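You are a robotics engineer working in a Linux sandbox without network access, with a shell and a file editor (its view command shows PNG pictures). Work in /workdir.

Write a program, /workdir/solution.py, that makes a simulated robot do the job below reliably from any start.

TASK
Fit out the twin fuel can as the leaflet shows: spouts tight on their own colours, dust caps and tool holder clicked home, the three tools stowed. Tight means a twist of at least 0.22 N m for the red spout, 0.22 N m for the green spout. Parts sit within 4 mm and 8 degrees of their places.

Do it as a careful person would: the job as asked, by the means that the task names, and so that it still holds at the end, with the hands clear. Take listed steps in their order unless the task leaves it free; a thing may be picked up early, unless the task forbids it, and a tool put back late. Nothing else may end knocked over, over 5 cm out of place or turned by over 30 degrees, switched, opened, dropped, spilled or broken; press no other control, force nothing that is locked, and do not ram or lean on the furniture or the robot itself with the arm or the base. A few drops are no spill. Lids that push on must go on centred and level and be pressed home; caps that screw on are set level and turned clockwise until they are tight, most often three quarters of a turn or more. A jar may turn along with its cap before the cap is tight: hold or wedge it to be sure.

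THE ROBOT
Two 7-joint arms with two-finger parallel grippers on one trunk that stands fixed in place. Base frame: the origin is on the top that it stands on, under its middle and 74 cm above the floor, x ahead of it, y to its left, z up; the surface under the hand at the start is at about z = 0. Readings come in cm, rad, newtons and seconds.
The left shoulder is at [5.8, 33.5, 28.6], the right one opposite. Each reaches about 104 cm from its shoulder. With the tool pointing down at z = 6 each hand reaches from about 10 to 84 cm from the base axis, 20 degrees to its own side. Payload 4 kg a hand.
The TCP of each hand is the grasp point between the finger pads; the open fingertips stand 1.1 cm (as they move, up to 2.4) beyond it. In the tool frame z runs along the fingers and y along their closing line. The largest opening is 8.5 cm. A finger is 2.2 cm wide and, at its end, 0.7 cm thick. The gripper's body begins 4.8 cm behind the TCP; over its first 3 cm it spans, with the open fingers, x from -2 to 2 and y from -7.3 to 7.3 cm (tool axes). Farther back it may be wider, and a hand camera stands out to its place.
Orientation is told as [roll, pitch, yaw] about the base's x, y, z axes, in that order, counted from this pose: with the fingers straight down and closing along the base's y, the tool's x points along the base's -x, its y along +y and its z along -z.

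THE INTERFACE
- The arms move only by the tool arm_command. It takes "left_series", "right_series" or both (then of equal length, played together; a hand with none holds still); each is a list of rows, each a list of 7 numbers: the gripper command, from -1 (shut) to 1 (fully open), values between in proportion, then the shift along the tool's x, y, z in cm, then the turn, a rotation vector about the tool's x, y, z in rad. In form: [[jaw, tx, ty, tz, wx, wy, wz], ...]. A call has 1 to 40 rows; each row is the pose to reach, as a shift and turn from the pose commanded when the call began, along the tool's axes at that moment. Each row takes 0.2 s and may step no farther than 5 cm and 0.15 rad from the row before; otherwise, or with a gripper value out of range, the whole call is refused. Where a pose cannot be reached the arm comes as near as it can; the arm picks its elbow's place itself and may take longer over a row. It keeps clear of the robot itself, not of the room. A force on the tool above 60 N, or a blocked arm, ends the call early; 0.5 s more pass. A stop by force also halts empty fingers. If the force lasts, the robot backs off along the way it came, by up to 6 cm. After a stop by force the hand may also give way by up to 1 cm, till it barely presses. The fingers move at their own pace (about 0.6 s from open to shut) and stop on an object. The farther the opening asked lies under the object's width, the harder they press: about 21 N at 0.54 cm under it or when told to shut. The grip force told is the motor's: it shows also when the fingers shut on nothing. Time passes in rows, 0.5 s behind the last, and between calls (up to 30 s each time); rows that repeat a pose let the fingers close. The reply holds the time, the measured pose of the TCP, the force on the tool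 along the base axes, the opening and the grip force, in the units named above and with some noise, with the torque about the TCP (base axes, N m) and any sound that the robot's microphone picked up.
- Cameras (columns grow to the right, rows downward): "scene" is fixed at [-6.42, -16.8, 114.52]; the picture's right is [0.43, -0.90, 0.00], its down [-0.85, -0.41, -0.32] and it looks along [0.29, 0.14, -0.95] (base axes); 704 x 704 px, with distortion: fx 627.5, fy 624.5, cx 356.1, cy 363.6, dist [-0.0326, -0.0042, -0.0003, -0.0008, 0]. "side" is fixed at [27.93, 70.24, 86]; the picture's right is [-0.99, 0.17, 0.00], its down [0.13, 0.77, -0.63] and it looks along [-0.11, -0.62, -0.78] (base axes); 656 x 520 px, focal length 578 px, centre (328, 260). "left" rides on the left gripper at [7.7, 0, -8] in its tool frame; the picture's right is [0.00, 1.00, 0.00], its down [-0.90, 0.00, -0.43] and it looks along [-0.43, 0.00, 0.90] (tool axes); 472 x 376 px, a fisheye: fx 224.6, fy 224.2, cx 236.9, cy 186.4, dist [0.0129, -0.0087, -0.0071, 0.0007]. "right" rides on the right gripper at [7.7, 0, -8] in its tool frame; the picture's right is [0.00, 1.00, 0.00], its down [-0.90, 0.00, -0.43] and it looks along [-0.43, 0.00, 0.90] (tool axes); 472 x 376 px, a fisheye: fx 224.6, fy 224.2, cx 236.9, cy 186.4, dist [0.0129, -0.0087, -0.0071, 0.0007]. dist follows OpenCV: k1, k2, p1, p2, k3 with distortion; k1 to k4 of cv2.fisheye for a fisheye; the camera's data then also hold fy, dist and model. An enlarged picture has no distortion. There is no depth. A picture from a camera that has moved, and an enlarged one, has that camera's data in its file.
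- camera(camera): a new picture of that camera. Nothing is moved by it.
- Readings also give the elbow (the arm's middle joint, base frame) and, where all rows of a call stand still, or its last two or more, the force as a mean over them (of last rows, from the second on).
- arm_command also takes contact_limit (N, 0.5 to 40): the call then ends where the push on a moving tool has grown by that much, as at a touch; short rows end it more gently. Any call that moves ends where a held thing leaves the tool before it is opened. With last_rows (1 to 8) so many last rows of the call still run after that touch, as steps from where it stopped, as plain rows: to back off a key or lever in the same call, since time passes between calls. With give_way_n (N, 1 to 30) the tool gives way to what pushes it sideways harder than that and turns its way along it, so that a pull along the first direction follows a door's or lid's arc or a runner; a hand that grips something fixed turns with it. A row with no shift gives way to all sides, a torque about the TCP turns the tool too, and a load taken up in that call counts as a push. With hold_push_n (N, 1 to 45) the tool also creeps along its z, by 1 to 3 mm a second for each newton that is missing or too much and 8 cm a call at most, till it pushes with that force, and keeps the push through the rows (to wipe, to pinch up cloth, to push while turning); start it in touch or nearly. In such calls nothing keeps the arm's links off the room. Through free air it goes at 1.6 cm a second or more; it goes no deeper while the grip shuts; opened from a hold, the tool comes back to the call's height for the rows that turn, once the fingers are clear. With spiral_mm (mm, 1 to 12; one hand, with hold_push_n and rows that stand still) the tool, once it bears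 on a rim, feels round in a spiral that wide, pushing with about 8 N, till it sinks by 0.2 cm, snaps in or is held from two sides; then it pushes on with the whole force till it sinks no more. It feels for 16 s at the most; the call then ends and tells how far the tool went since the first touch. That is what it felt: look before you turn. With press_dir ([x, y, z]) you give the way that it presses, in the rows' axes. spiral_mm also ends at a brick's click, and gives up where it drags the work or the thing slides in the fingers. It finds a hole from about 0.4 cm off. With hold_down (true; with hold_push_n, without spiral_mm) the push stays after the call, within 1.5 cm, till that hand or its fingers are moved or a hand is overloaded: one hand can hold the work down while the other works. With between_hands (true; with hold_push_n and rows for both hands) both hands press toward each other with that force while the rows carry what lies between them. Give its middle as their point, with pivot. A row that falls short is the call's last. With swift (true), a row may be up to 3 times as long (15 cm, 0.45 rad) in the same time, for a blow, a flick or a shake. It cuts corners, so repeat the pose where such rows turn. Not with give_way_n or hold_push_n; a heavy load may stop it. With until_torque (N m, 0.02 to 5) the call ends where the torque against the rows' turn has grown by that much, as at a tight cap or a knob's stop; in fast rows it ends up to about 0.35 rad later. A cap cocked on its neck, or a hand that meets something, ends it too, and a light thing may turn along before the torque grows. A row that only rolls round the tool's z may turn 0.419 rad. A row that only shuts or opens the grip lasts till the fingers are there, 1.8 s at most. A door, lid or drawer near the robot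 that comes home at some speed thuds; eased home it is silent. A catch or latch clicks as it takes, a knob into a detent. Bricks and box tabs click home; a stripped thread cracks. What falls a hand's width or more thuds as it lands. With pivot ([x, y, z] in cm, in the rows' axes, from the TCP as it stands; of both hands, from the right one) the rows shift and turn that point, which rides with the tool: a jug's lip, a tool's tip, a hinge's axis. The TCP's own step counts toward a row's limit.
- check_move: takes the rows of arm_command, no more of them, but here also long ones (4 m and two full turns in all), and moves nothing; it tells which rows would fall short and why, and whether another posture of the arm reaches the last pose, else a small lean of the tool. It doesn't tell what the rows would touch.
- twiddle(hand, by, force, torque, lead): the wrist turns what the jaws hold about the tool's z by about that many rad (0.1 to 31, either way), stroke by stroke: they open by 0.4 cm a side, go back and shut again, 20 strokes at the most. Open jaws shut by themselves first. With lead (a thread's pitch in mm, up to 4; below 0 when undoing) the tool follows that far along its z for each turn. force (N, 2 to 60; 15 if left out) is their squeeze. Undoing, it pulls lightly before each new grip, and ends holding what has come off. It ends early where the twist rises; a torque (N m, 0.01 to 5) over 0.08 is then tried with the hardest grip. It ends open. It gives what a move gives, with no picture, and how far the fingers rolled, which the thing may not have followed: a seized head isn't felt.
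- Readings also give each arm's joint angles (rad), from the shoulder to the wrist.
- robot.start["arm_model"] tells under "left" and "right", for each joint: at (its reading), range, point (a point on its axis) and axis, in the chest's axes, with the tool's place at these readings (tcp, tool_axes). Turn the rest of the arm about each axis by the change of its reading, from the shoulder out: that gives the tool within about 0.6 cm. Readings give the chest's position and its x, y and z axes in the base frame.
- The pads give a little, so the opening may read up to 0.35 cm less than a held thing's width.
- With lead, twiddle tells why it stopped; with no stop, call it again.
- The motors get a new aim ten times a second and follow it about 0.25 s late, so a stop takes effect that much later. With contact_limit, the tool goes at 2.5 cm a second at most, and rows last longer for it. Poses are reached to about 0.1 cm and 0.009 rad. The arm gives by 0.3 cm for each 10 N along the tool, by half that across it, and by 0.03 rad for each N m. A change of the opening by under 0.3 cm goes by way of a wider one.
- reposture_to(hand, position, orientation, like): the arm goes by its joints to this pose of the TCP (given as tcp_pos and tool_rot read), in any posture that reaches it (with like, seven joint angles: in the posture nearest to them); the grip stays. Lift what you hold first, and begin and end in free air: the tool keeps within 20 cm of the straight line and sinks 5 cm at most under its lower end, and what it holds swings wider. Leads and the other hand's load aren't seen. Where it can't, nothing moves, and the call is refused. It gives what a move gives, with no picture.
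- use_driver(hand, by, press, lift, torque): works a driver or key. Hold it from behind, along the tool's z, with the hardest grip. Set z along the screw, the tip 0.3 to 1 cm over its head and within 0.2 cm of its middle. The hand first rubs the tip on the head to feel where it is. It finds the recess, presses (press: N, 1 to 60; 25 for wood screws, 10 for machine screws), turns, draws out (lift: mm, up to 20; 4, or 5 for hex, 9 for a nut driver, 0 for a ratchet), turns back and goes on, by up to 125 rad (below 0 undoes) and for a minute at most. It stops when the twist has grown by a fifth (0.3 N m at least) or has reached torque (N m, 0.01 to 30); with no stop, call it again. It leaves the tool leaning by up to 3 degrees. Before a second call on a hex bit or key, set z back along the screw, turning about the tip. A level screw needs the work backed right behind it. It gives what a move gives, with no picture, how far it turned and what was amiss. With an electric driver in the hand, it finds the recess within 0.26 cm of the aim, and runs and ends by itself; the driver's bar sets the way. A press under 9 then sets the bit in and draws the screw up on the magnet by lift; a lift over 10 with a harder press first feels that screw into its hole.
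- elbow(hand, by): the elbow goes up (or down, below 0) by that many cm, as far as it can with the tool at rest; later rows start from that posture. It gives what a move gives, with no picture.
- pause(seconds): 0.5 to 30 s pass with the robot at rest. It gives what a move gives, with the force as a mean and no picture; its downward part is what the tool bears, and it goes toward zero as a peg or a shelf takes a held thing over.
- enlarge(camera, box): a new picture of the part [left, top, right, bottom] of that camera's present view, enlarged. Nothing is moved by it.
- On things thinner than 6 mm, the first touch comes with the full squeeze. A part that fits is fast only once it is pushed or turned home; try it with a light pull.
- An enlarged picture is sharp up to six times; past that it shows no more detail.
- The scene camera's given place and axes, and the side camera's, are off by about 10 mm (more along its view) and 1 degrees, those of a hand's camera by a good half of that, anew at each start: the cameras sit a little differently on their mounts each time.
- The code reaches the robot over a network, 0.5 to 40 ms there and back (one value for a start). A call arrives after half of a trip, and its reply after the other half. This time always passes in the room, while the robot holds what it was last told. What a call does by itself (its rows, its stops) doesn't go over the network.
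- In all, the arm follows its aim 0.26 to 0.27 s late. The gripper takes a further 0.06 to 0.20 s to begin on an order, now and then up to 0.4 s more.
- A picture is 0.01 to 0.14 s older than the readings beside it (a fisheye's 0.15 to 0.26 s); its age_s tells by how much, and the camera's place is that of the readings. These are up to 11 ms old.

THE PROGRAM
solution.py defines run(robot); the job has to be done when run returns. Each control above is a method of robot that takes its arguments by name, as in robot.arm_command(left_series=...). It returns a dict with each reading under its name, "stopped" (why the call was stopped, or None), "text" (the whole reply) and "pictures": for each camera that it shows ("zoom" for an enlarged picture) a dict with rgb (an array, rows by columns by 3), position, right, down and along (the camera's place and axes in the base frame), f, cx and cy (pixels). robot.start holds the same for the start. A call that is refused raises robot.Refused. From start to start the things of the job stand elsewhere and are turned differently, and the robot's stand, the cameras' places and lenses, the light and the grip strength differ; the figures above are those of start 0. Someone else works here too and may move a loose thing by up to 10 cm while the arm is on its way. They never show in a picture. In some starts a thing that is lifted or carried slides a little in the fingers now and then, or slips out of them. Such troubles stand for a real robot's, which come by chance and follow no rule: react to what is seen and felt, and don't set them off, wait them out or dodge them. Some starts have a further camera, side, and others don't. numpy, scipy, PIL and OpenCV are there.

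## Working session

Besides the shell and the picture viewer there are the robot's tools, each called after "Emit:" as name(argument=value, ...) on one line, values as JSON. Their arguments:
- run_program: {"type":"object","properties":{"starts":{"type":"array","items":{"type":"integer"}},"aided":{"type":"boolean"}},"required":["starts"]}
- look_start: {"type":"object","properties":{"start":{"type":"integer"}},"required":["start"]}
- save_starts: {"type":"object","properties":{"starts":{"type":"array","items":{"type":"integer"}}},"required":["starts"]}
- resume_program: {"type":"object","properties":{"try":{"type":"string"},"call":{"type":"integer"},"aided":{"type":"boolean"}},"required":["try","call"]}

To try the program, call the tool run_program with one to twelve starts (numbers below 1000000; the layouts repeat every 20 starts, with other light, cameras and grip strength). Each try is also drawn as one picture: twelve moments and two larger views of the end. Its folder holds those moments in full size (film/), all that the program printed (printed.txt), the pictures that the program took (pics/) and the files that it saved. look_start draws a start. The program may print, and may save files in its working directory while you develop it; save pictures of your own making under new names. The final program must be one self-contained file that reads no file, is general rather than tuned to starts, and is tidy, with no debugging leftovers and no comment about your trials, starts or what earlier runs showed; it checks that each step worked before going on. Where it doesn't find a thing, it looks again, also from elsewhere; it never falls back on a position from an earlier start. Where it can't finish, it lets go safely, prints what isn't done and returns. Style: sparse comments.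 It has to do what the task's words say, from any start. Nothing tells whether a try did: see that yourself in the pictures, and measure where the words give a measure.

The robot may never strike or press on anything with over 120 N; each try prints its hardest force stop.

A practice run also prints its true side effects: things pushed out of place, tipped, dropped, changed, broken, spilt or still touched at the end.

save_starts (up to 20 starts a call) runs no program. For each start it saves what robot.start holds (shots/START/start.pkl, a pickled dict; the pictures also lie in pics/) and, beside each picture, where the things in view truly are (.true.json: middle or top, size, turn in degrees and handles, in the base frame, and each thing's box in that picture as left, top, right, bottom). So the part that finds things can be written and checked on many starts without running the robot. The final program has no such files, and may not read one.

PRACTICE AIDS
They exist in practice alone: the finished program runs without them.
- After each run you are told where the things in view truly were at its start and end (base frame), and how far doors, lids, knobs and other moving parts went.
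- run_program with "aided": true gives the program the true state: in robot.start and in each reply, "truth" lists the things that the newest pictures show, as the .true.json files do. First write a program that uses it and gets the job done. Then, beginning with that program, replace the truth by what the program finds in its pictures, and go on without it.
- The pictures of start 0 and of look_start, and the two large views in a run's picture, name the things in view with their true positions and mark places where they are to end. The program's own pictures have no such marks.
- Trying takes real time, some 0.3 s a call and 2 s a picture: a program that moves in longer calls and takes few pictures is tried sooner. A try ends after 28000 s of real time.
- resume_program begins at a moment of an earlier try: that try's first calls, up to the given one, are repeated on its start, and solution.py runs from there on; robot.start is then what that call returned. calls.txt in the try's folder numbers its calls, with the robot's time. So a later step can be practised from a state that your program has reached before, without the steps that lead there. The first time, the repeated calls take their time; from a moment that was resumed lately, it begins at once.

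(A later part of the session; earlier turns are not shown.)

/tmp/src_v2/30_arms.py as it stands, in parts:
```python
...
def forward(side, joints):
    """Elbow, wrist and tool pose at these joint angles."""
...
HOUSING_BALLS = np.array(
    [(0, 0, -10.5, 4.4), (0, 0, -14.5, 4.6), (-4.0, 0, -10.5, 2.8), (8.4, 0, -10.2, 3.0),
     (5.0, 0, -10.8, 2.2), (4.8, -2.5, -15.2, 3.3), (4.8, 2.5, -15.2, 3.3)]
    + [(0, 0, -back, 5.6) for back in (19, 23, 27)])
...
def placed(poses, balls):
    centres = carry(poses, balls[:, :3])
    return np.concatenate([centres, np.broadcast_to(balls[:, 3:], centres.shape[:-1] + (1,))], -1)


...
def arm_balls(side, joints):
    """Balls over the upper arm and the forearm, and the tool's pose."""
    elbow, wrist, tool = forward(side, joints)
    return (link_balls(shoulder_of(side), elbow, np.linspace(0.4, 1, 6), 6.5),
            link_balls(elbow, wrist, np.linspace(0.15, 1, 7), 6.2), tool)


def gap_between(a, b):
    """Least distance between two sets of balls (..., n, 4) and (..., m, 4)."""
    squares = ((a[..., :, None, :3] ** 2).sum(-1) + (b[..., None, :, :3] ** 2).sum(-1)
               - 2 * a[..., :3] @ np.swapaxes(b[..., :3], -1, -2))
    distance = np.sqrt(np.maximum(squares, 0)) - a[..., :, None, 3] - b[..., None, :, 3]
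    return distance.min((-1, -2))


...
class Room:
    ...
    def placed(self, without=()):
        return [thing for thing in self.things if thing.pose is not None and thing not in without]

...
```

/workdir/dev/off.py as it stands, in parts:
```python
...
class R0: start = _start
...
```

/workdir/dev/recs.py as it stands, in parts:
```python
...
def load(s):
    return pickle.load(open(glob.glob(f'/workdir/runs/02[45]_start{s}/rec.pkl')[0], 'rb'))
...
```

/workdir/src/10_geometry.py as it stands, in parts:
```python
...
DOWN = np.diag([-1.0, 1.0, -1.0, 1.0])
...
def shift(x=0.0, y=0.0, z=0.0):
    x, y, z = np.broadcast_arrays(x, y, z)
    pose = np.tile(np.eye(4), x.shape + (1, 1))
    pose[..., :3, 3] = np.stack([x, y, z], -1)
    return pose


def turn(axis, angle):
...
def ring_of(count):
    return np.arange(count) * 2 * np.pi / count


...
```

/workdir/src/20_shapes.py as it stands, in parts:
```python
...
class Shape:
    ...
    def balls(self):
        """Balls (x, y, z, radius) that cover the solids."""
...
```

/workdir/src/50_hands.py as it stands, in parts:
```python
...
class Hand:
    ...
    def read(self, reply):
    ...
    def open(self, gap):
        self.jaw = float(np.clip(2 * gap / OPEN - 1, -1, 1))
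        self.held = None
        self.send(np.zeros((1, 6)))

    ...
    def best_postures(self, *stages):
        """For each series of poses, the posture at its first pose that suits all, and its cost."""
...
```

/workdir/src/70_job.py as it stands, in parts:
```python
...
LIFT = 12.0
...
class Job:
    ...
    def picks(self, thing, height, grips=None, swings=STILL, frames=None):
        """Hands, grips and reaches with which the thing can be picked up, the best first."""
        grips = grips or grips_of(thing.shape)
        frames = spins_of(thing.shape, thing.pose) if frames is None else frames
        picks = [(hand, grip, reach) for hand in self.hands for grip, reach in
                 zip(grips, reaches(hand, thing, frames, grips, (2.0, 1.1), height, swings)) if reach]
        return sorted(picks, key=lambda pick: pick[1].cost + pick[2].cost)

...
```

```bash
cd /workdir && grep -n 'install dust cap of the red' runs/031_start85/log.txt | head -3; awk '/install dust cap of the red/{f=1} f' runs/031_start85/log.txt | grep -v 'REFUSED' | head -70 | cut -c1-200
```

```text
314: 590  930 2237  install dust cap of the red side
320: 590  930 2239  install dust cap of the red side
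329: 596  944 2261  install dust cap of the red side
 590  930 2237  install dust cap of the red side
 590  930 2237   locate dust cap of the red side
 590  930 2237   fetch dust cap of the red side
 590  930 2239    !! fetch the dust cap of the red side is wedged where no hand can free it
 590  930 2239   !! install the dust cap of the red side is wedged where no hand can free it
 590  930 2239  SNAP 590 dust cap of the red side
 590  930 2239  install dust cap of the red side
 590  930 2239   locate dust cap of the red side
 590  930 2239    inspect dust cap of the red side
 596  944 2259      fit126 dust cap of th v2 sup 0.90 n 195 mid [22.2  32.35  1.68] tilt 0.4  moved 0.15 err [0.   0.05 0.08] true tilt 0 yaw -90.0
 596  944 2259      fit127 dust cap of th v2 sup 0.74 n 185 mid [22.2  32.35  1.47] tilt 179.5 x 165 z -102 moved 0.04 err [ 0.    0.05 -0.13] true tilt 0 yaw -90.0
 596  944 2260   fetch dust cap of the red side
 596  944 2260    !! fetch the dust cap of the red side is wedged where no hand can free it
 596  944 2260   !! install the dust cap of the red side is wedged where no hand can free it
 596  944 2261  SNAP 596 dust cap of the red side
 596  944 2261  install dust cap of the red side
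 596  944 2261   locate dust cap of the red side
 596  944 2261    inspect dust cap of the red side
 602  954 2276      fit128 dust cap of th v2 sup 0.92 n 197 mid [22.22 32.37  1.7 ] tilt 0.5  moved 0.04 err [0.02 0.07 0.1 ] true tilt 0 yaw -90.0
 602  954 2277      fit129 dust cap of th v2 sup 0.74 n 189 mid [22.23 32.38  1.48] tilt 179.5 x 161 z -57 moved 0.03 err [ 0.03  0.08 -0.12] true tilt 0 yaw -90.0
 602  954 2277   fetch dust cap of the red side
 608  971 2298     fit130 dust cap of th v1 sup 0.82 n 70 mid [22.23 32.4   1.6 ] tilt 0.3  moved 0.20 err [ 0.03  0.1  -0.  ] true tilt 0 yaw -90.0
 608  971 2298     fit131 dust cap of th v1 sup 0.82 n 71 mid [22.23 32.4   1.59] tilt 0.2  moved 0.24 err [ 0.03  0.1  -0.01] true tilt 0 yaw -90.0
 611  974 2303     fit132 dust cap of th v1 sup 0.82 n 71 mid [22.21 32.39  1.59] tilt 0.2  moved 0.26 err [ 0.01  0.09 -0.01] true tilt 0 yaw -90.0
 611  974 2303     fit133 dust cap of th v2 sup 0.87 n 142 mid [22.22 32.4   1.61] tilt 0.3  moved 0.23 err [0.02 0.1  0.01] true tilt 0 yaw -90.0
 619  983 2313    take l [22.22 33.48  2.88] tilt 45 F[0.61 0.12 1.39] T[ 0.07 -0.04 -0.06] gap 2.48 q7 2.06 held [22.2  32.49  0.59] tilt 0.4 grip 30.1
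 620  984 2317    pry l [22.42 33.45  2.98] tilt 46 F[-3.1  2.4 10.9] T[ 0.05 -1.02  0.  ] gap 2.55 q7 1.99 held [22.14 32.46  0.71] tilt 6.7
 621  986 2320    pry l [22.7  33.43  3.17] tilt 47 F[-5.   2.9 10.8] T[-0.01 -1.01 -0.06] gap 2.78 q7 1.90 held [22.11 32.44  0.96] tilt 14.6
 622  988 2322    pry l [23.02 33.43  3.35] tilt 50 F[-5.5  1.2 10.4] T[ 0.   -0.81 -0.13] gap 2.89 q7 1.82 held [22.11 32.43  1.26] tilt 23.1
 623  989 2325    pry l [23.42 33.44  3.48] tilt 54 F[-2.1  1.7 11.5] T[-0.18 -0.27 -0.15] gap 2.93 q7 1.73 held [22.19 32.44  1.56] tilt 32.2
 628  996 2339     fit134 dust cap of th v1 sup 0.54 n 60 mid [22.73 32.37 13.51] tilt 32.7 x 90 z 3 moved 0.64 err [0.43 0.07 0.81] true tilt 22 yaw -87.0
 628  996 2339     fit135 dust cap of th v1 sup 0.56 n 66 mid [22.69 32.35 13.48] tilt 32.8 x 90 z 3 moved 0.69 err [0.39 0.05 0.78] true tilt 22 yaw -87.0
 629  996 2341     fit136 dust cap of th v1 sup 0.37 n 84 mid [22.99 32.5  13.74] tilt 88.4 x 3 z -90 moved 0.52 err [0.69 0.2  1.04] true tilt 22 yaw -87.0
 629  996 2341     fit137 dust cap of th v1 sup 0.39 n 87 mid [22.88 32.47 13.61] tilt 89.4 x 1 z -90 moved 0.68 err [0.58 0.17 0.91] true tilt 22 yaw -87.0
 629  996 2341     fit138 dust cap of th v1 sup 0.26 n 63 mid [22.99 32.39 13.77] tilt 75.7 x 29 z -81 moved 0.45 err [0.69 0.09 1.07] true tilt 22 yaw -87.0
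 629  996 2341     fit139 dust cap of th v1 sup 0.30 n 48 mid [22.99 32.14 13.76] tilt 71.8 x 36 z -78 moved 0.57 err [ 0.69 -0.16  1.06] true tilt 22 yaw -87.0
 629  996 2341     fit140 dust cap of th v1 sup 0.29 n 80 mid [22.87 32.71 13.67] tilt 53.4 x 61 z -62 moved 0.56 err [0.57 0.41 0.97] true tilt 22 yaw -87.0
 629  996 2341     fit141 dust cap of th v1 sup 0.39 n 90 mid [23.21 32.9  14.26] tilt 41.9 x 73 z -45 moved 0.43 err [0.91 0.6  1.56] true tilt 22 yaw -87.0
 629  996 2342     fit142 dust cap of th v1 sup 0.48 n 91 mid [22.78 32.71 13.63] tilt 40.1 x 75 z -42 moved 0.60 err [0.48 0.41 0.93] true tilt 22 yaw -87.0
 629  996 2342     fit143 dust cap of th v1 sup 0.52 n 92 mid [22.86 32.74 13.66] tilt 36.9 x 79 z -31 moved 0.55 err [0.56 0.44 0.96] true tilt 22 yaw -87.0
 629  996 2342     fit144 dust cap of th v1 sup 0.55 n 60 mid [22.73 32.37 13.52] tilt 32.7 x 91 z 4 moved 0.63 err [0.43 0.07 0.82] true tilt 22 yaw -87.0
 629  996 2342     fit145 dust cap of th v1 sup 0.55 n 66 mid [22.69 32.35 13.49] tilt 32.7 x 90 z 3 moved 0.69 err [0.39 0.05 0.79] true tilt 22 yaw -87.0
 629  996 2342     fit146 dust cap of th v1 sup 0.61 n 65 mid [22.6  32.34 13.36] tilt 35.0 x 97 z 23 moved 0.82 err [0.3  0.04 0.66] true tilt 22 yaw -87.0
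 629  996 2342     fit147 dust cap of th v1 sup 0.45 n 73 mid [22.97 32.16 13.82] tilt 37.7 x 100 z 33 moved 0.31 err [ 0.67 -0.14  1.12] true tilt 22 yaw -87.0
 629  996 2342     fit148 dust cap of th v1 sup 0.55 n 86 mid [23.28 32.1  14.32] tilt 52.4 x 117 z 60 moved 0.41 err [ 0.98 -0.2   1.62] true tilt 22 yaw -87.0
 629  996 2342     fit149 dust cap of th v1 sup 0.55 n 89 mid [23.25 32.08 14.27] tilt 49.0 x 113 z 56 moved 0.37 err [ 0.95 -0.22  1.57] true tilt 22 yaw -87.0
 629  996 2343     fit150 dust cap of th v1 sup 0.35 n 75 mid [22.78 32.11 13.53] tilt 69.6 x 139 z 75 moved 0.63 err [ 0.48 -0.19  0.83] true tilt 22 yaw -87.0
 629  996 2343     fit151 dust cap of th v1 sup 0.32 n 87 mid [23.76 31.83 15.16] tilt 64.2 x 131 z 71 moved 1.36 err [ 1.46 -0.47  2.46] true tilt 22 yaw -87.0
 629  996 2343     fit152 dust cap of th v1 sup 0.21 n 60 mid [23.04 32.29 13.85] tilt 92.5 x -175 z 91 moved 0.26 err [ 0.74 -0.01  1.15] true tilt 22 yaw -87.0
 629  996 2343     fit153 dust cap of th v1 sup 0.28 n 47 mid [22.85 32.45 13.58] tilt 93.5 x -173 z 91 moved 0.62 err [0.55 0.15 0.88] true tilt 22 yaw -87.0
 629  996 2343    feel [-1.32  0.02  2.83] l [23.74 33.42 15.03] tilt 54 F[ 0.49  0.14 -2.22] T[-0.03  0.09 -0.01] gap 2.45 q7 1.69 held [22.14 32.34 12.58] tilt 32.7
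 629  996 2343   bring left dust cap of the red side .
 631 1003 2359    reposture_to ['stopped (left hand): the held thing left the tool; the commanded pose is now the measured one']
 631 1003 2359    !! bring the dust cap of the red side left the fingers
 631 1003 2359   !! install the dust cap of the red side left the fingers
 632 1004 2361  SNAP 632 dust cap of the red side
 632 1004 2361  install dust cap of the red side
 632 1004 2361   locate dust cap of the red side
 632 1004 2361    seek dust cap of the red side
 644 1022 2389      fit154 dust cap of th v4 sup 0.92 n 383 mid [-2.7  16.97  1.66] tilt 0.4  moved 0.14 err [-0.    0.07  0.06] true tilt 1 yaw -95.0
 644 1022 2390      fit155 dust cap of th v4 sup 0.56 n 339 mid [-2.63 16.95  1.6 ] tilt 93.3 x 71 z -19 moved 0.17 err [ 0.07  0.05 -0.  ] true tilt 1 yaw -95.0
 644 1022 2391      fit156 dust cap of th v4 sup 0.82 n 369 mid [-2.65 16.98  1.53] tilt 179.7 x -18 z 151 moved 0.08 err [ 0.05  0.08 -0.07] true tilt 1 yaw -95.0
 644 1022 2391     identify dust cap of the red side True [-2.7  16.97  1.66]
 644 1022 2391     inspect dust cap of the red side
 656 1083 2485       fit157 dust cap of th v2 sup 0.90 n 180 mid [-2.73 16.92  1.77] tilt 0.5  moved 0.17 err [-0.03  0.02  0.17] true tilt 1 yaw -95.0
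 656 1083 2485       fit158 dust cap of th v2 sup 0.67 n 172 mid [-2.73 16.93  1.56] tilt 179.4 x 176 z 102 moved 0.04 err [-0.03  0.03 -0.04] true tilt 1 yaw -95.0
 656 1083 2485   fetch dust cap of the red side
 656 1083 2487    choose right lean 15 w 2.5 open 4.5 cost 0.2
 661 1091 2497     fit159 dust cap of th v1 sup 0.87 n 81 mid [-2.72 16.91  1.56] tilt 0.7  moved 0.21 err [-0.02  0.01 -0.04] true tilt 1 yaw -95.0
 661 1091 2497     fit160 dust cap of th v1 sup 0.86 n 81 mid [-2.72 16.91  1.56] tilt 0.8  moved 0.25 err [-0.02  0.01 -0.04] true tilt 1 yaw -95.0
```

```bash
cd /workdir && ls shots/5/pics; python - <<'E'
import json,glob
seen={}
for f in glob.glob('shots/5/pics/*.true.json'):
    d=json.load(open(f))
    for t in (d if isinstance(d,list) else d.get('things',d)):
        seen[(t['name'],tuple(t['centre']))]=t
for k,t in sorted(seen.items()): print(t['name'],t['centre'],t['size'],t['yaw'],t.get('tilt'))
E
```

```text
000_left.json
000_left.png
000_left.true.json
000_right.json
000_right.png
000_right.true.json
000_scene.json
000_scene.png
000_scene.true.json
000_side.json
000_side.png
000_side.true.json
beige tool tray [36.6, -19.5, 0.8] [24.6, 29.0, 1.6] -90.0 0
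black plug spanner [32.6, -12.4, 1.5] [5.8, 2.2, 16.1] -90.0 90
blue fittings tray [36.6, 37.5, 0.6] [20.0, 29.0, 1.2] -90.0 0
green dust cap [56.4, 13.4, 1.1] [2.5, 2.5, 2.2] -153.0 0
green spout [65.1, 35.6, 5.0] [5.0, 5.0, 10.0] -104.0 0
neck strainer [34.5, 38.2, 2.2] [3.8, 3.8, 3.6] 73.0 0
neck strainer [56.8, 40.6, 1.8] [3.8, 3.8, 3.6] 18.0 0
pocket wedge [29.7, -26.1, 2.0] [5.2, 2.2, 11.0] -90.0 84
red dust cap [22.2, 32.3, 1.6] [2.5, 2.5, 2.2] -90.0 0
red spout [43.0, 41.6, 5.4] [5.0, 5.0, 10.0] 162.0 0
sealing ring [27.7, 33.3, 1.5] [5.2, 5.2, 0.6] -90.0 0
sealing ring [27.7, 41.7, 1.5] [5.2, 5.2, 0.6] -90.0 0
timber crayon [29.4, -19.7, 2.0] [1.6, 1.6, 10.5] -90.0 90
tool holder [45.1, -24.8, 5.3] [12.0, 4.1, 9.8] -116.0 0
twin fuel can [23.6, 11.0, 10.8] [26.6, 15.4, 21.6] 33.0 0
```

```bash
cd /workdir && cat dev/mock.py; cat /tmp/loc.py; cat /tmp/rings.py; grep -n "SNAP" runs/031_start88/log.txt | head -8; grep -n "SNAP" runs/031_start83/log.txt | head -12
```

```text
"""kinematic mock: checks the program's logic and its routes offline"""
import sys, glob, pickle, time, os
sys.path.insert(0, '/workdir/dev')
import truth
src = ''.join(open(p).read() + '\n' for p in sorted(glob.glob('/workdir/src/*.py')) + ['/workdir/dev/debug.py', '/workdir/dev/world.py'])
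tmp = '/tmp/mock_src_%d.py' % os.getpid(); open(tmp, 'w').write(src); exec(compile(src, tmp, 'exec'))
class Mock:
    class Refused(Exception): pass
    def __init__(s, start):
        s.start = pickle.load(open(f'/workdir/shots/{start}/start.pkl', 'rb')); s.clock = 0
        s.q = {h: np.array(s.start[h + '_joint angles']) for h in ('left', 'right')}
        s.pose = {h: forward(s.side(h), s.q[h])[2] for h in s.q}; s.gap = {h: 8.5 for h in s.q}; s.turned = 0; s.twist = 0; s.worst = 9
    def side(s, h): return 1 if h == 'left' else -1
    def reply(s, stopped=None, text=''):
        s.clock += 1; r = {'stopped': stopped, 'text': text, 'clock': s.clock}
        for h in s.q:
            r.update({h + '_tcp_pos': s.pose[h][:3, 3].tolist(), h + '_tool_rot': Rotation.from_matrix((s.pose[h] @ DOWN)[:3, :3]).as_euler('xyz'), h + '_joint angles': s.q[h], h + '_finger_gap': s.gap[h], h + '_contact_force': [0, 0, 0], h + '_torque': [0, 0, s.twist]})
        return r
    def pause(s, seconds): return s.reply()
    def reposture_to(s, hand, position, orientation, like):
        s.q[hand] = np.array(like); s.pose[hand] = forward(s.side(hand), s.q[hand])[2]; return s.reply()
    def ik(s, h, goal):
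        q = s.q[h].copy()
        for _ in range(30):
            p = forward(s.side(h), q)[2]; e = vector_of(inv(p) @ goal) * [1, 1, 1, 20, 20, 20]
            if norm(e) < 0.01: break
            ps = forward(s.side(h), q + 1e-4 * np.eye(7))[2]
            J = np.array([vector_of(inv(p) @ x) for x in ps]).T / 1e-4 * np.array([1, 1, 1, 20, 20, 20])[:, None]
            W = np.diag([1, 1, 1, 1, 1, 1, 400.0] if norm(e[:5]) < 0.3 else np.ones(7))
            q = np.clip(q + W @ J.T @ np.linalg.solve(J @ W @ J.T + 0.5 * np.eye(6), e), JOINT_LOW, JOINT_HIGH)
        s.q[h] = q; s.pose[h] = goal
        return norm(e) < 0.3
    def arm_command(s, left_series=None, right_series=None, **o):
        h = 'left' if left_series else 'right'; rows = np.array(left_series or right_series); assert len(rows) <= 40
        d = np.diff(np.vstack([np.zeros(7), rows]), axis=0)
        assert norm(d[:, 1:4], axis=1).max() <= 5 and (norm(d[:, 4:], axis=1).max() <= 0.15 or not rows[:, 1:6].any() and np.abs(d[:, 6]).max() < 0.419), d
        hand = s.job.hands[h == 'right']; p0 = s.pose[h]; jaw = rows[0, 0]
        s.twist = 0.45 * (o.get('hold_push_n') == 13 and rows[:, 4:].any())
        if jaw > -1: s.gap[h] = (jaw + 1) / 2 * 8.5
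        elif not hand.held: s.gap[h] = s.width
        step = s.step
        for row in rows:
            goal = p0 @ motion(row[1:])
            if o.get('until_torque'):
                s.turned += 0.15
                if hand.held: goal = shift(z=-(hand.held_pose()[2, 3] - 17.4) * 0.5) @ goal
                if s.turned > 19: s.turned = 0; return s.reply('torque')
            if o.get('contact_limit') and hand.held is step.thing and (goal @ hand.hold)[2, 3] < step.seat[2, 3] + (0.9 if step.thing.shape is SPOUT else 0.05) < (p0 @ hand.hold)[2, 3] + 0.5: return s.reply('touch')
            if not s.ik(h, goal): return s.reply(None, 'out of reach')
        return s.reply(None, 'heard: click' if o.get('hold_push_n', 0) in (12, 18) else '')
class FakeFit:
    def __init__(s, room, thing, views, pose, *a, **k): s.pose, s.support, s.count, s.doubt = pose, 0.9, 200, np.zeros(6)
def play(start):
    global SPY, Fit, favourite, LOG
    os.makedirs(f'/tmp/mock/{start}', exist_ok=True); os.chdir(f'/tmp/mock/{start}'); LOG = None
    m = Mock(start); SPY = Spy(m); job = m.job = Job(SPY); ts = truth.things(start); m.step = job.steps[0]
    real = Job(Mock(start)); set_truth(real, ts); where = {t.name: t.pose for t in real.room.things}
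    Fit = FakeFit; favourite = lambda room, thing, views, poses, step: poses[len(poses) // 2]
    class V:
        lens = None
        def eye(self): return np.array([0, 0, 50.0])
    Hand.picture = lambda self, points: V()
    def identify(thing, views, *a): thing.put(where[thing.name]); return thing.pose is not None
    job.scout.identify = identify; job.scout.coloured = lambda *a: True
    def furniture(wall, leaflet, views):
        job.scout.stand(job.hands[0], np.array([66.0, 12, 20]), grid([40, 36], [12], [50])); wall.put(where['wall']); leaflet.put(where['leaflet'])
        if os.environ.get('MORE'): job.scout.wide_views(MORE_STATIONS)
    job.scout.find_furniture = furniture
    for n in ('take', 'install'):
        def wrapped(*a, n=n, f=getattr(job, n)):
            if n == 'take': m.width = a[2].width
            else: m.step = a[0]
            return f(*a)
        setattr(job, n, wrapped)
    for t in ('blue tray',):
        if where[t] is None: where[t] = shift(where['sealing ring of the red side'][0, 3] + 8.9, (where['sealing ring of the red side'][1, 3] + where['sealing ring of the green side'][1, 3]) / 2, 0) @ FACING
    t0 = time.time(); print('---', start, flush=True); job.run(); print('   calls', SPY.n, '%.0f s' % (time.time() - t0), flush=True)
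if __name__ == '__main__':
    for s in sys.argv[1:]: play(int(s))
exec(open('/tmp/rings.py').read().split("if __name__")[0])
for what in sys.argv[1:]:
  for run, cur, can, part, caught, z in cases('031', what):
    if run[-2:] not in ('83', '88', '84', '92', '93', '99'): continue
    d = load_fit(run, can); job = d['job']; step = next(s for s in job.steps if s.thing.name == cur)
    close = d['views'][::2]; pose = d['result']; c = job.can
    mouth = pose @ step.seat @ shift(z=step.entry)
    s0 = Fit(job.room, c, close, pose, mouth, np.full(6, 1e-4)).support
    g = favourite(job.room, c, close, nudges(mouth[:3, 3], 0.32, 0.08, lifts=span(0.2, 0.1)) @ pose, 0.1)
    f = Fit(job.room, c, close, pose, mouth, [0.2, 0.2, 0.05, 0.001, 0.001, 0.003], g, 0.15)
    f2 = Fit(job.room, c, close, pose, mouth, [0.2, 0.2, 0.2, 0.001, 0.001, 0.003], g, 0.15)
    dd = lambda f: (f.pose @ step.seat @ shift(z=step.entry))[:3, 3] - mouth[:3, 3]
    print(run[-2:], can, cur[:8], 'CAUGHT' if caught else '      ', 'sup %.2f -> %.2f' % (s0, f.support), dd(f), '%.2f' % f2.support, dd(f2), f2.doubt[:3])
exec(open('/workdir/dev/off.py').read())
import re
def cases(batch, what='sealing ring'):
    out = []
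    for f in sorted(glob.glob(f'/workdir/runs/{batch}_start*/log.txt')):
        run = f.split('/')[-2]; cur = None; can = part = None; lines = open(f).read().split('\n')
        for i, l in enumerate(lines):
            m = re.search(r'  install (.*)', l)
            if m: cur = m[1]
            m = re.search(r'fit(\d+) (.*?) v(\d+)', l)
            if m and m[2] == 'can' and m[3] == '4': can = int(m[1])
            elif m and m[2] != 'can': part = int(m[1])
            if 'ease_in ->' in l and what in cur:
                caught = any('back_out' in x for x in lines[i + 1:i + 4])
                out.append((run, cur, can, part, caught, re.search(r'held \[(.*?)\]', l)[1].split()[-1]))
    return out
if __name__ == '__main__':
    ims = []
    for run, cur, can, part, caught, z in cases('031'):
        if run[-2:] not in ('83', '88', '84', '92', '93'): continue
        d = load_fit(run, can); x = NECK_X['red' if 'red' in cur else 'green']
        im = overlay(d['views'][0], d['job'].room, d['thing'], d['result'], 250, (x, 0, 18.6, 3.0))
        cv2.putText(im, f'{run[-2:]}/{can} {"CAUGHT " + z if caught else "ok"}', (3, 14), 0, 0.5, (255, 255, 255), 1); ims.append(im)
    sheet(ims, 6)
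47:  81  154  675  SNAP 81 sealing ring of the red side
79: 134  250  857  SNAP 134 sealing ring of the red side
100: 162  276  931  SNAP 162 sealing ring of the green side
132: 202  339 1066  SNAP 202 sealing ring of the green side
153: 227  363 1131  SNAP 227 sealing ring of the green side
174: 253  387 1193  SNAP 253 sealing ring of the green side
211: 314  469 1364  SNAP 314 sealing ring of the green side
232: 344  497 1434  SNAP 344 strainer of the red side
47:  78  159  673  SNAP 78 sealing ring of the red side
79: 137  260  873  SNAP 137 sealing ring of the green side
102: 171  317  978  SNAP 171 sealing ring of the green side
136: 228  401 1148  SNAP 228 sealing ring of the green side
157: 252  423 1210  SNAP 252 sealing ring of the green side
196: 319  508 1384  SNAP 319 sealing ring of the green side
217: 345  534 1454  SNAP 345 sealing ring of the green side
238: 373  560 1517  SNAP 373 sealing ring of the green side
259: 401  586 1582  SNAP 401 sealing ring of the green side
```

```bash
cd /workdir && grep -B7 'confirm FAILED' runs/031_start98/log.txt | grep -E 'fit|FAILED' | cut -c1-170; echo; grep -h -B4 'has moved' runs/031_start{83,84,93,98,88,82,86,89,92,94}/log.txt | grep -E 'fit|fetch' | cut -c1-170 | head -50
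```

```text
 584  941 2192     fit129 spout of the g v1 sup 0.75 n 160 mid [21.97 -7.97 22.28] tilt 0.1  moved 0.09 err [-0.03  0.03 -0.12] true tilt 0 yaw -37.0
 584  941 2193     fit130 spout of the g v1 sup 0.75 n 160 mid [21.97 -7.97 22.27] tilt 0.1  moved 0.24 err [-0.03  0.03 -0.13] true tilt 0 yaw -37.0
 587  944 2199     fit131 spout of the g v1 sup 0.54 n 132 mid [21.94 -8.41 22.07] tilt 0.2  moved 0.06 err [-0.06 -0.41 -0.33] true tilt 0 yaw -37.0
 587  944 2199    confirm FAILED spout of the green side
 630 1026 2318     fit138 spout of the g v1 sup 0.83 n 236 mid [22.2  -8.14 22.5 ] tilt 0.4  moved 0.06 err [ 0.1  -0.14  0.1 ] true tilt 0 yaw -37.0
 630 1026 2319     fit139 spout of the g v1 sup 0.83 n 236 mid [22.2  -8.14 22.5 ] tilt 0.5  moved 0.01 err [ 0.1  -0.14  0.1 ] true tilt 0 yaw -37.0
 633 1029 2324     fit140 spout of the g v1 sup 0.68 n 201 mid [22.66 -8.32 22.25] tilt 0.5  moved 0.04 err [ 0.56 -0.32 -0.15] true tilt 0 yaw -37.0
 633 1029 2324     fit141 spout of the g v2 sup 0.59 n 437 mid [22.39 -8.19 22.3 ] tilt 1.4  moved 0.13 err [ 0.29 -0.19 -0.1 ] true tilt 0 yaw -37.0
 633 1029 2324    confirm FAILED spout of the green side
 676 1117 2447     fit148 spout of the g v1 sup 0.83 n 236 mid [22.28 -8.13 22.48] tilt 0.5  moved 0.12 err [ 0.18 -0.13  0.08] true tilt 0 yaw -36.0
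 676 1117 2447     fit149 spout of the g v1 sup 0.82 n 236 mid [22.28 -8.12 22.48] tilt 0.5  moved 0.01 err [ 0.18 -0.12  0.08] true tilt 0 yaw -36.0
 679 1120 2453     fit150 spout of the g v1 sup 0.71 n 201 mid [22.7  -8.28 22.22] tilt 0.8  moved 0.13 err [ 0.6  -0.28 -0.18] true tilt 0 yaw -36.0
 679 1120 2453     fit151 spout of the g v2 sup 0.58 n 438 mid [22.64 -8.22 22.23] tilt 1.3  moved 0.08 err [ 0.54 -0.22 -0.17] true tilt 0 yaw -36.0
 679 1120 2453    confirm FAILED spout of the green side
 920 1488 3116      fit209 wedge v2 sup 0.68 n 400 mid [ 30.1  -35.45   2.1 ] tilt 107.9 x 92 z 2 moved 0.22 err [-0.1  -0.05  0.1 ] true tilt 84 yaw -88.0
 920 1488 3116      fit210 wedge v2 sup 0.32 n 442 mid [ 29.6  -36.06   2.49] tilt 85.6 x 96 z 7 moved 0.16 err [-0.6  -0.66  0.49] true tilt 84 yaw -88.0
 925 1499 3129     fit211 wedge v1 sup 0.71 n 169 mid [ 30.14 -35.48   2.16] tilt 84.1 x -88 z -178 moved 0.01 err [-0.06 -0.08  0.16] true tilt 84 yaw -88.0
 925 1499 3129     fit212 wedge v1 sup 0.75 n 169 mid [ 30.14 -35.45   2.15] tilt 84.1 x -88 z -178 moved 0.02 err [-0.06 -0.05  0.15] true tilt 84 yaw -88.0
 928 1502 3134     fit213 wedge v1 sup 0.52 n 171 mid [ 30.17 -35.52   2.15] tilt 84.1 x -88 z -178 moved 0.07 err [-0.03 -0.12  0.15] true tilt 84 yaw -88.0
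 928 1502 3134    confirm FAILED wedge

 166  309  960   fetch sealing ring of the green side
 171  317  977     fit46 sealing ring o v1 sup 0.90 n 204 mid [49.73  7.95  0.25] tilt 0.3  moved 0.68 err [ 0.03  0.05 -0.05] true tilt 0 yaw -105.0
 171  317  978     fit47 sealing ring o v1 sup 0.90 n 204 mid [49.73  7.95  0.25] tilt 0.3  moved 0.29 err [ 0.03  0.05 -0.05] true tilt 0 yaw -105.0
 171  317  978    !! fetch the sealing ring of the green side has moved
 143  284  882   fetch sealing ring of the red side
 148  292  897     fit40 sealing ring o v1 sup 0.92 n 203 mid [45.99  3.93  0.25] tilt 0.1  moved 0.73 err [-0.01 -0.07 -0.05] true tilt 0 yaw 6.0
 148  292  897     fit41 sealing ring o v1 sup 0.92 n 203 mid [45.98  3.93  0.25] tilt 0.1  moved 0.01 err [-0.02 -0.07 -0.05] true tilt 0 yaw 6.0
 148  292  897    !! fetch the sealing ring of the red side has moved
 171  316  955   fetch sealing ring of the green side
 176  324  971     fit48 sealing ring o v1 sup 0.94 n 204 mid [45.89 -4.17  0.25] tilt 0.2  moved 0.83 err [-0.01 -0.07 -0.05] true tilt 0 yaw -120.0
 176  324  971     fit49 sealing ring o v1 sup 0.94 n 203 mid [45.89 -4.17  0.25] tilt 0.2  moved 0.29 err [-0.01 -0.07 -0.05] true tilt 0 yaw -120.0
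 176  324  971    !! fetch the sealing ring of the green side has moved
 108  239  788   fetch sealing ring of the red side
 114  251  811     fit32 sealing ring o v1 sup 0.94 n 203 mid [33.99 12.    0.27] tilt 0.3  moved 0.74 err [-0.01 -0.1  -0.03] true tilt 0 yaw -88.0
 114  251  811     fit33 sealing ring o v1 sup 0.94 n 203 mid [33.99 12.    0.27] tilt 0.4  moved 0.00 err [-0.01 -0.1  -0.03] true tilt 0 yaw -88.0
 114  251  811    !! fetch the sealing ring of the red side has moved
```

```bash
cd /workdir && export OMP_NUM_THREADS=1 OPENBLAS_NUM_THREADS=1 && cat > /tmp/pk.py <<'E'
exec(open('/workdir/dev/off.py').read())
def load_snap(run, n):
    things, hands, home = pickle.load(open(f'/workdir/runs/{run}/snaps/{n}.pkl', 'rb'))
    job = Job(R0); job.can_home = home
    for t in job.room.things:
        t.pose, t.seat, t.last_place = things[t.name]
        if t.seat is not None: job.can.riders.append(t)
    return job
def parked(job):
    for h in job.hands:
        poses = shift(24, 56 * h.side, 42) @ turn("z", ring_of(8)) @ DOWN
        j, c = h.best_postures(poses); h.joints = j[c.argmin()]; h.pose = forward(h.side, h.joints)[2]
if __name__ == '__main__':
    job = load_snap('031_start93', 494); parked(job)
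    for h in job.hands: print(h.joints, forward(h.side, h.joints)[:2])
    step = job.steps[5]
    for hand, grip, reach in job.picks(step.thing, LIFT)[:14]:
        up, fore, tool = arm_balls(hand.side, reach.joints)
        b = np.vstack([fore, placed(tool, HOUSING_BALLS)])
        print(hand.name, '%.0f' % np.degrees(grip.lean), grip.width, '%.2f' % reach.cost, gap_between(b, hand.other.balls()), gap_between(b, arm_balls(hand.other.side, hand.other.joints)[0]))
E
python /tmp/pk.py; cat >> dev/off.py <<'E'
def load_snap(run, n):
    things, hands, home = pickle.load(open(f'/workdir/runs/{run}/snaps/{n}.pkl', 'rb'))
    job = Job(R0); job.can_home = home
    for t in job.room.things:
        t.pose, t.seat, t.last_place = things[t.name]
        if t.seat is not None: job.can.riders.append(t)
    return job
def parked(job):
    for h in job.hands:
        poses = shift(24, 56 * h.side, 42) @ turn("z", ring_of(8)) @ DOWN
        j, c = h.best_postures(poses); h.joints = j[c.argmin()]; h.pose = forward(h.side, h.joints)[2]
E
```

```text
[-2.45  0.2  -1.79  1.52  0.2   1.66  2.24] (array([-1.25, 37.49, 69.79]), array([24.  , 55.99, 72.95]))
[-2.45  0.2  -1.79  1.52  0.2   1.66  0.67] (array([ -1.25, -37.49,  69.79]), array([ 24.  , -55.99,  72.95]))
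right -15 2.5 0.84 5.833489554164347 5.833489554164347
right -30 2.5 0.37 10.172025454562668 10.172025454562668
right 30 2.5 0.54 6.418451002119848 6.418451002119848
left -30 2.5 1.22 65.13125260086251 65.13125260086251
right 45 2.5 0.34 8.503376576180642 8.503376576180642
right -45 2.5 0.34 12.75838358315124 12.75838358315124
left -45 2.5 0.55 66.64231998116394 66.64231998116394
left 45 2.5 0.56 65.18533929823165 65.18533929823165
right 45 4.9 0.31 13.089874804043152 13.089874804043152
left 30 2.5 3.47 62.27046684283849 62.27046684283849
left 60 4.9 0.31 70.43109349330228 70.43109349330228
left 45 4.9 0.50 66.27998998971967 66.27998998971967
left -45 4.9 0.73 70.23290354800876 70.23290354800876
```

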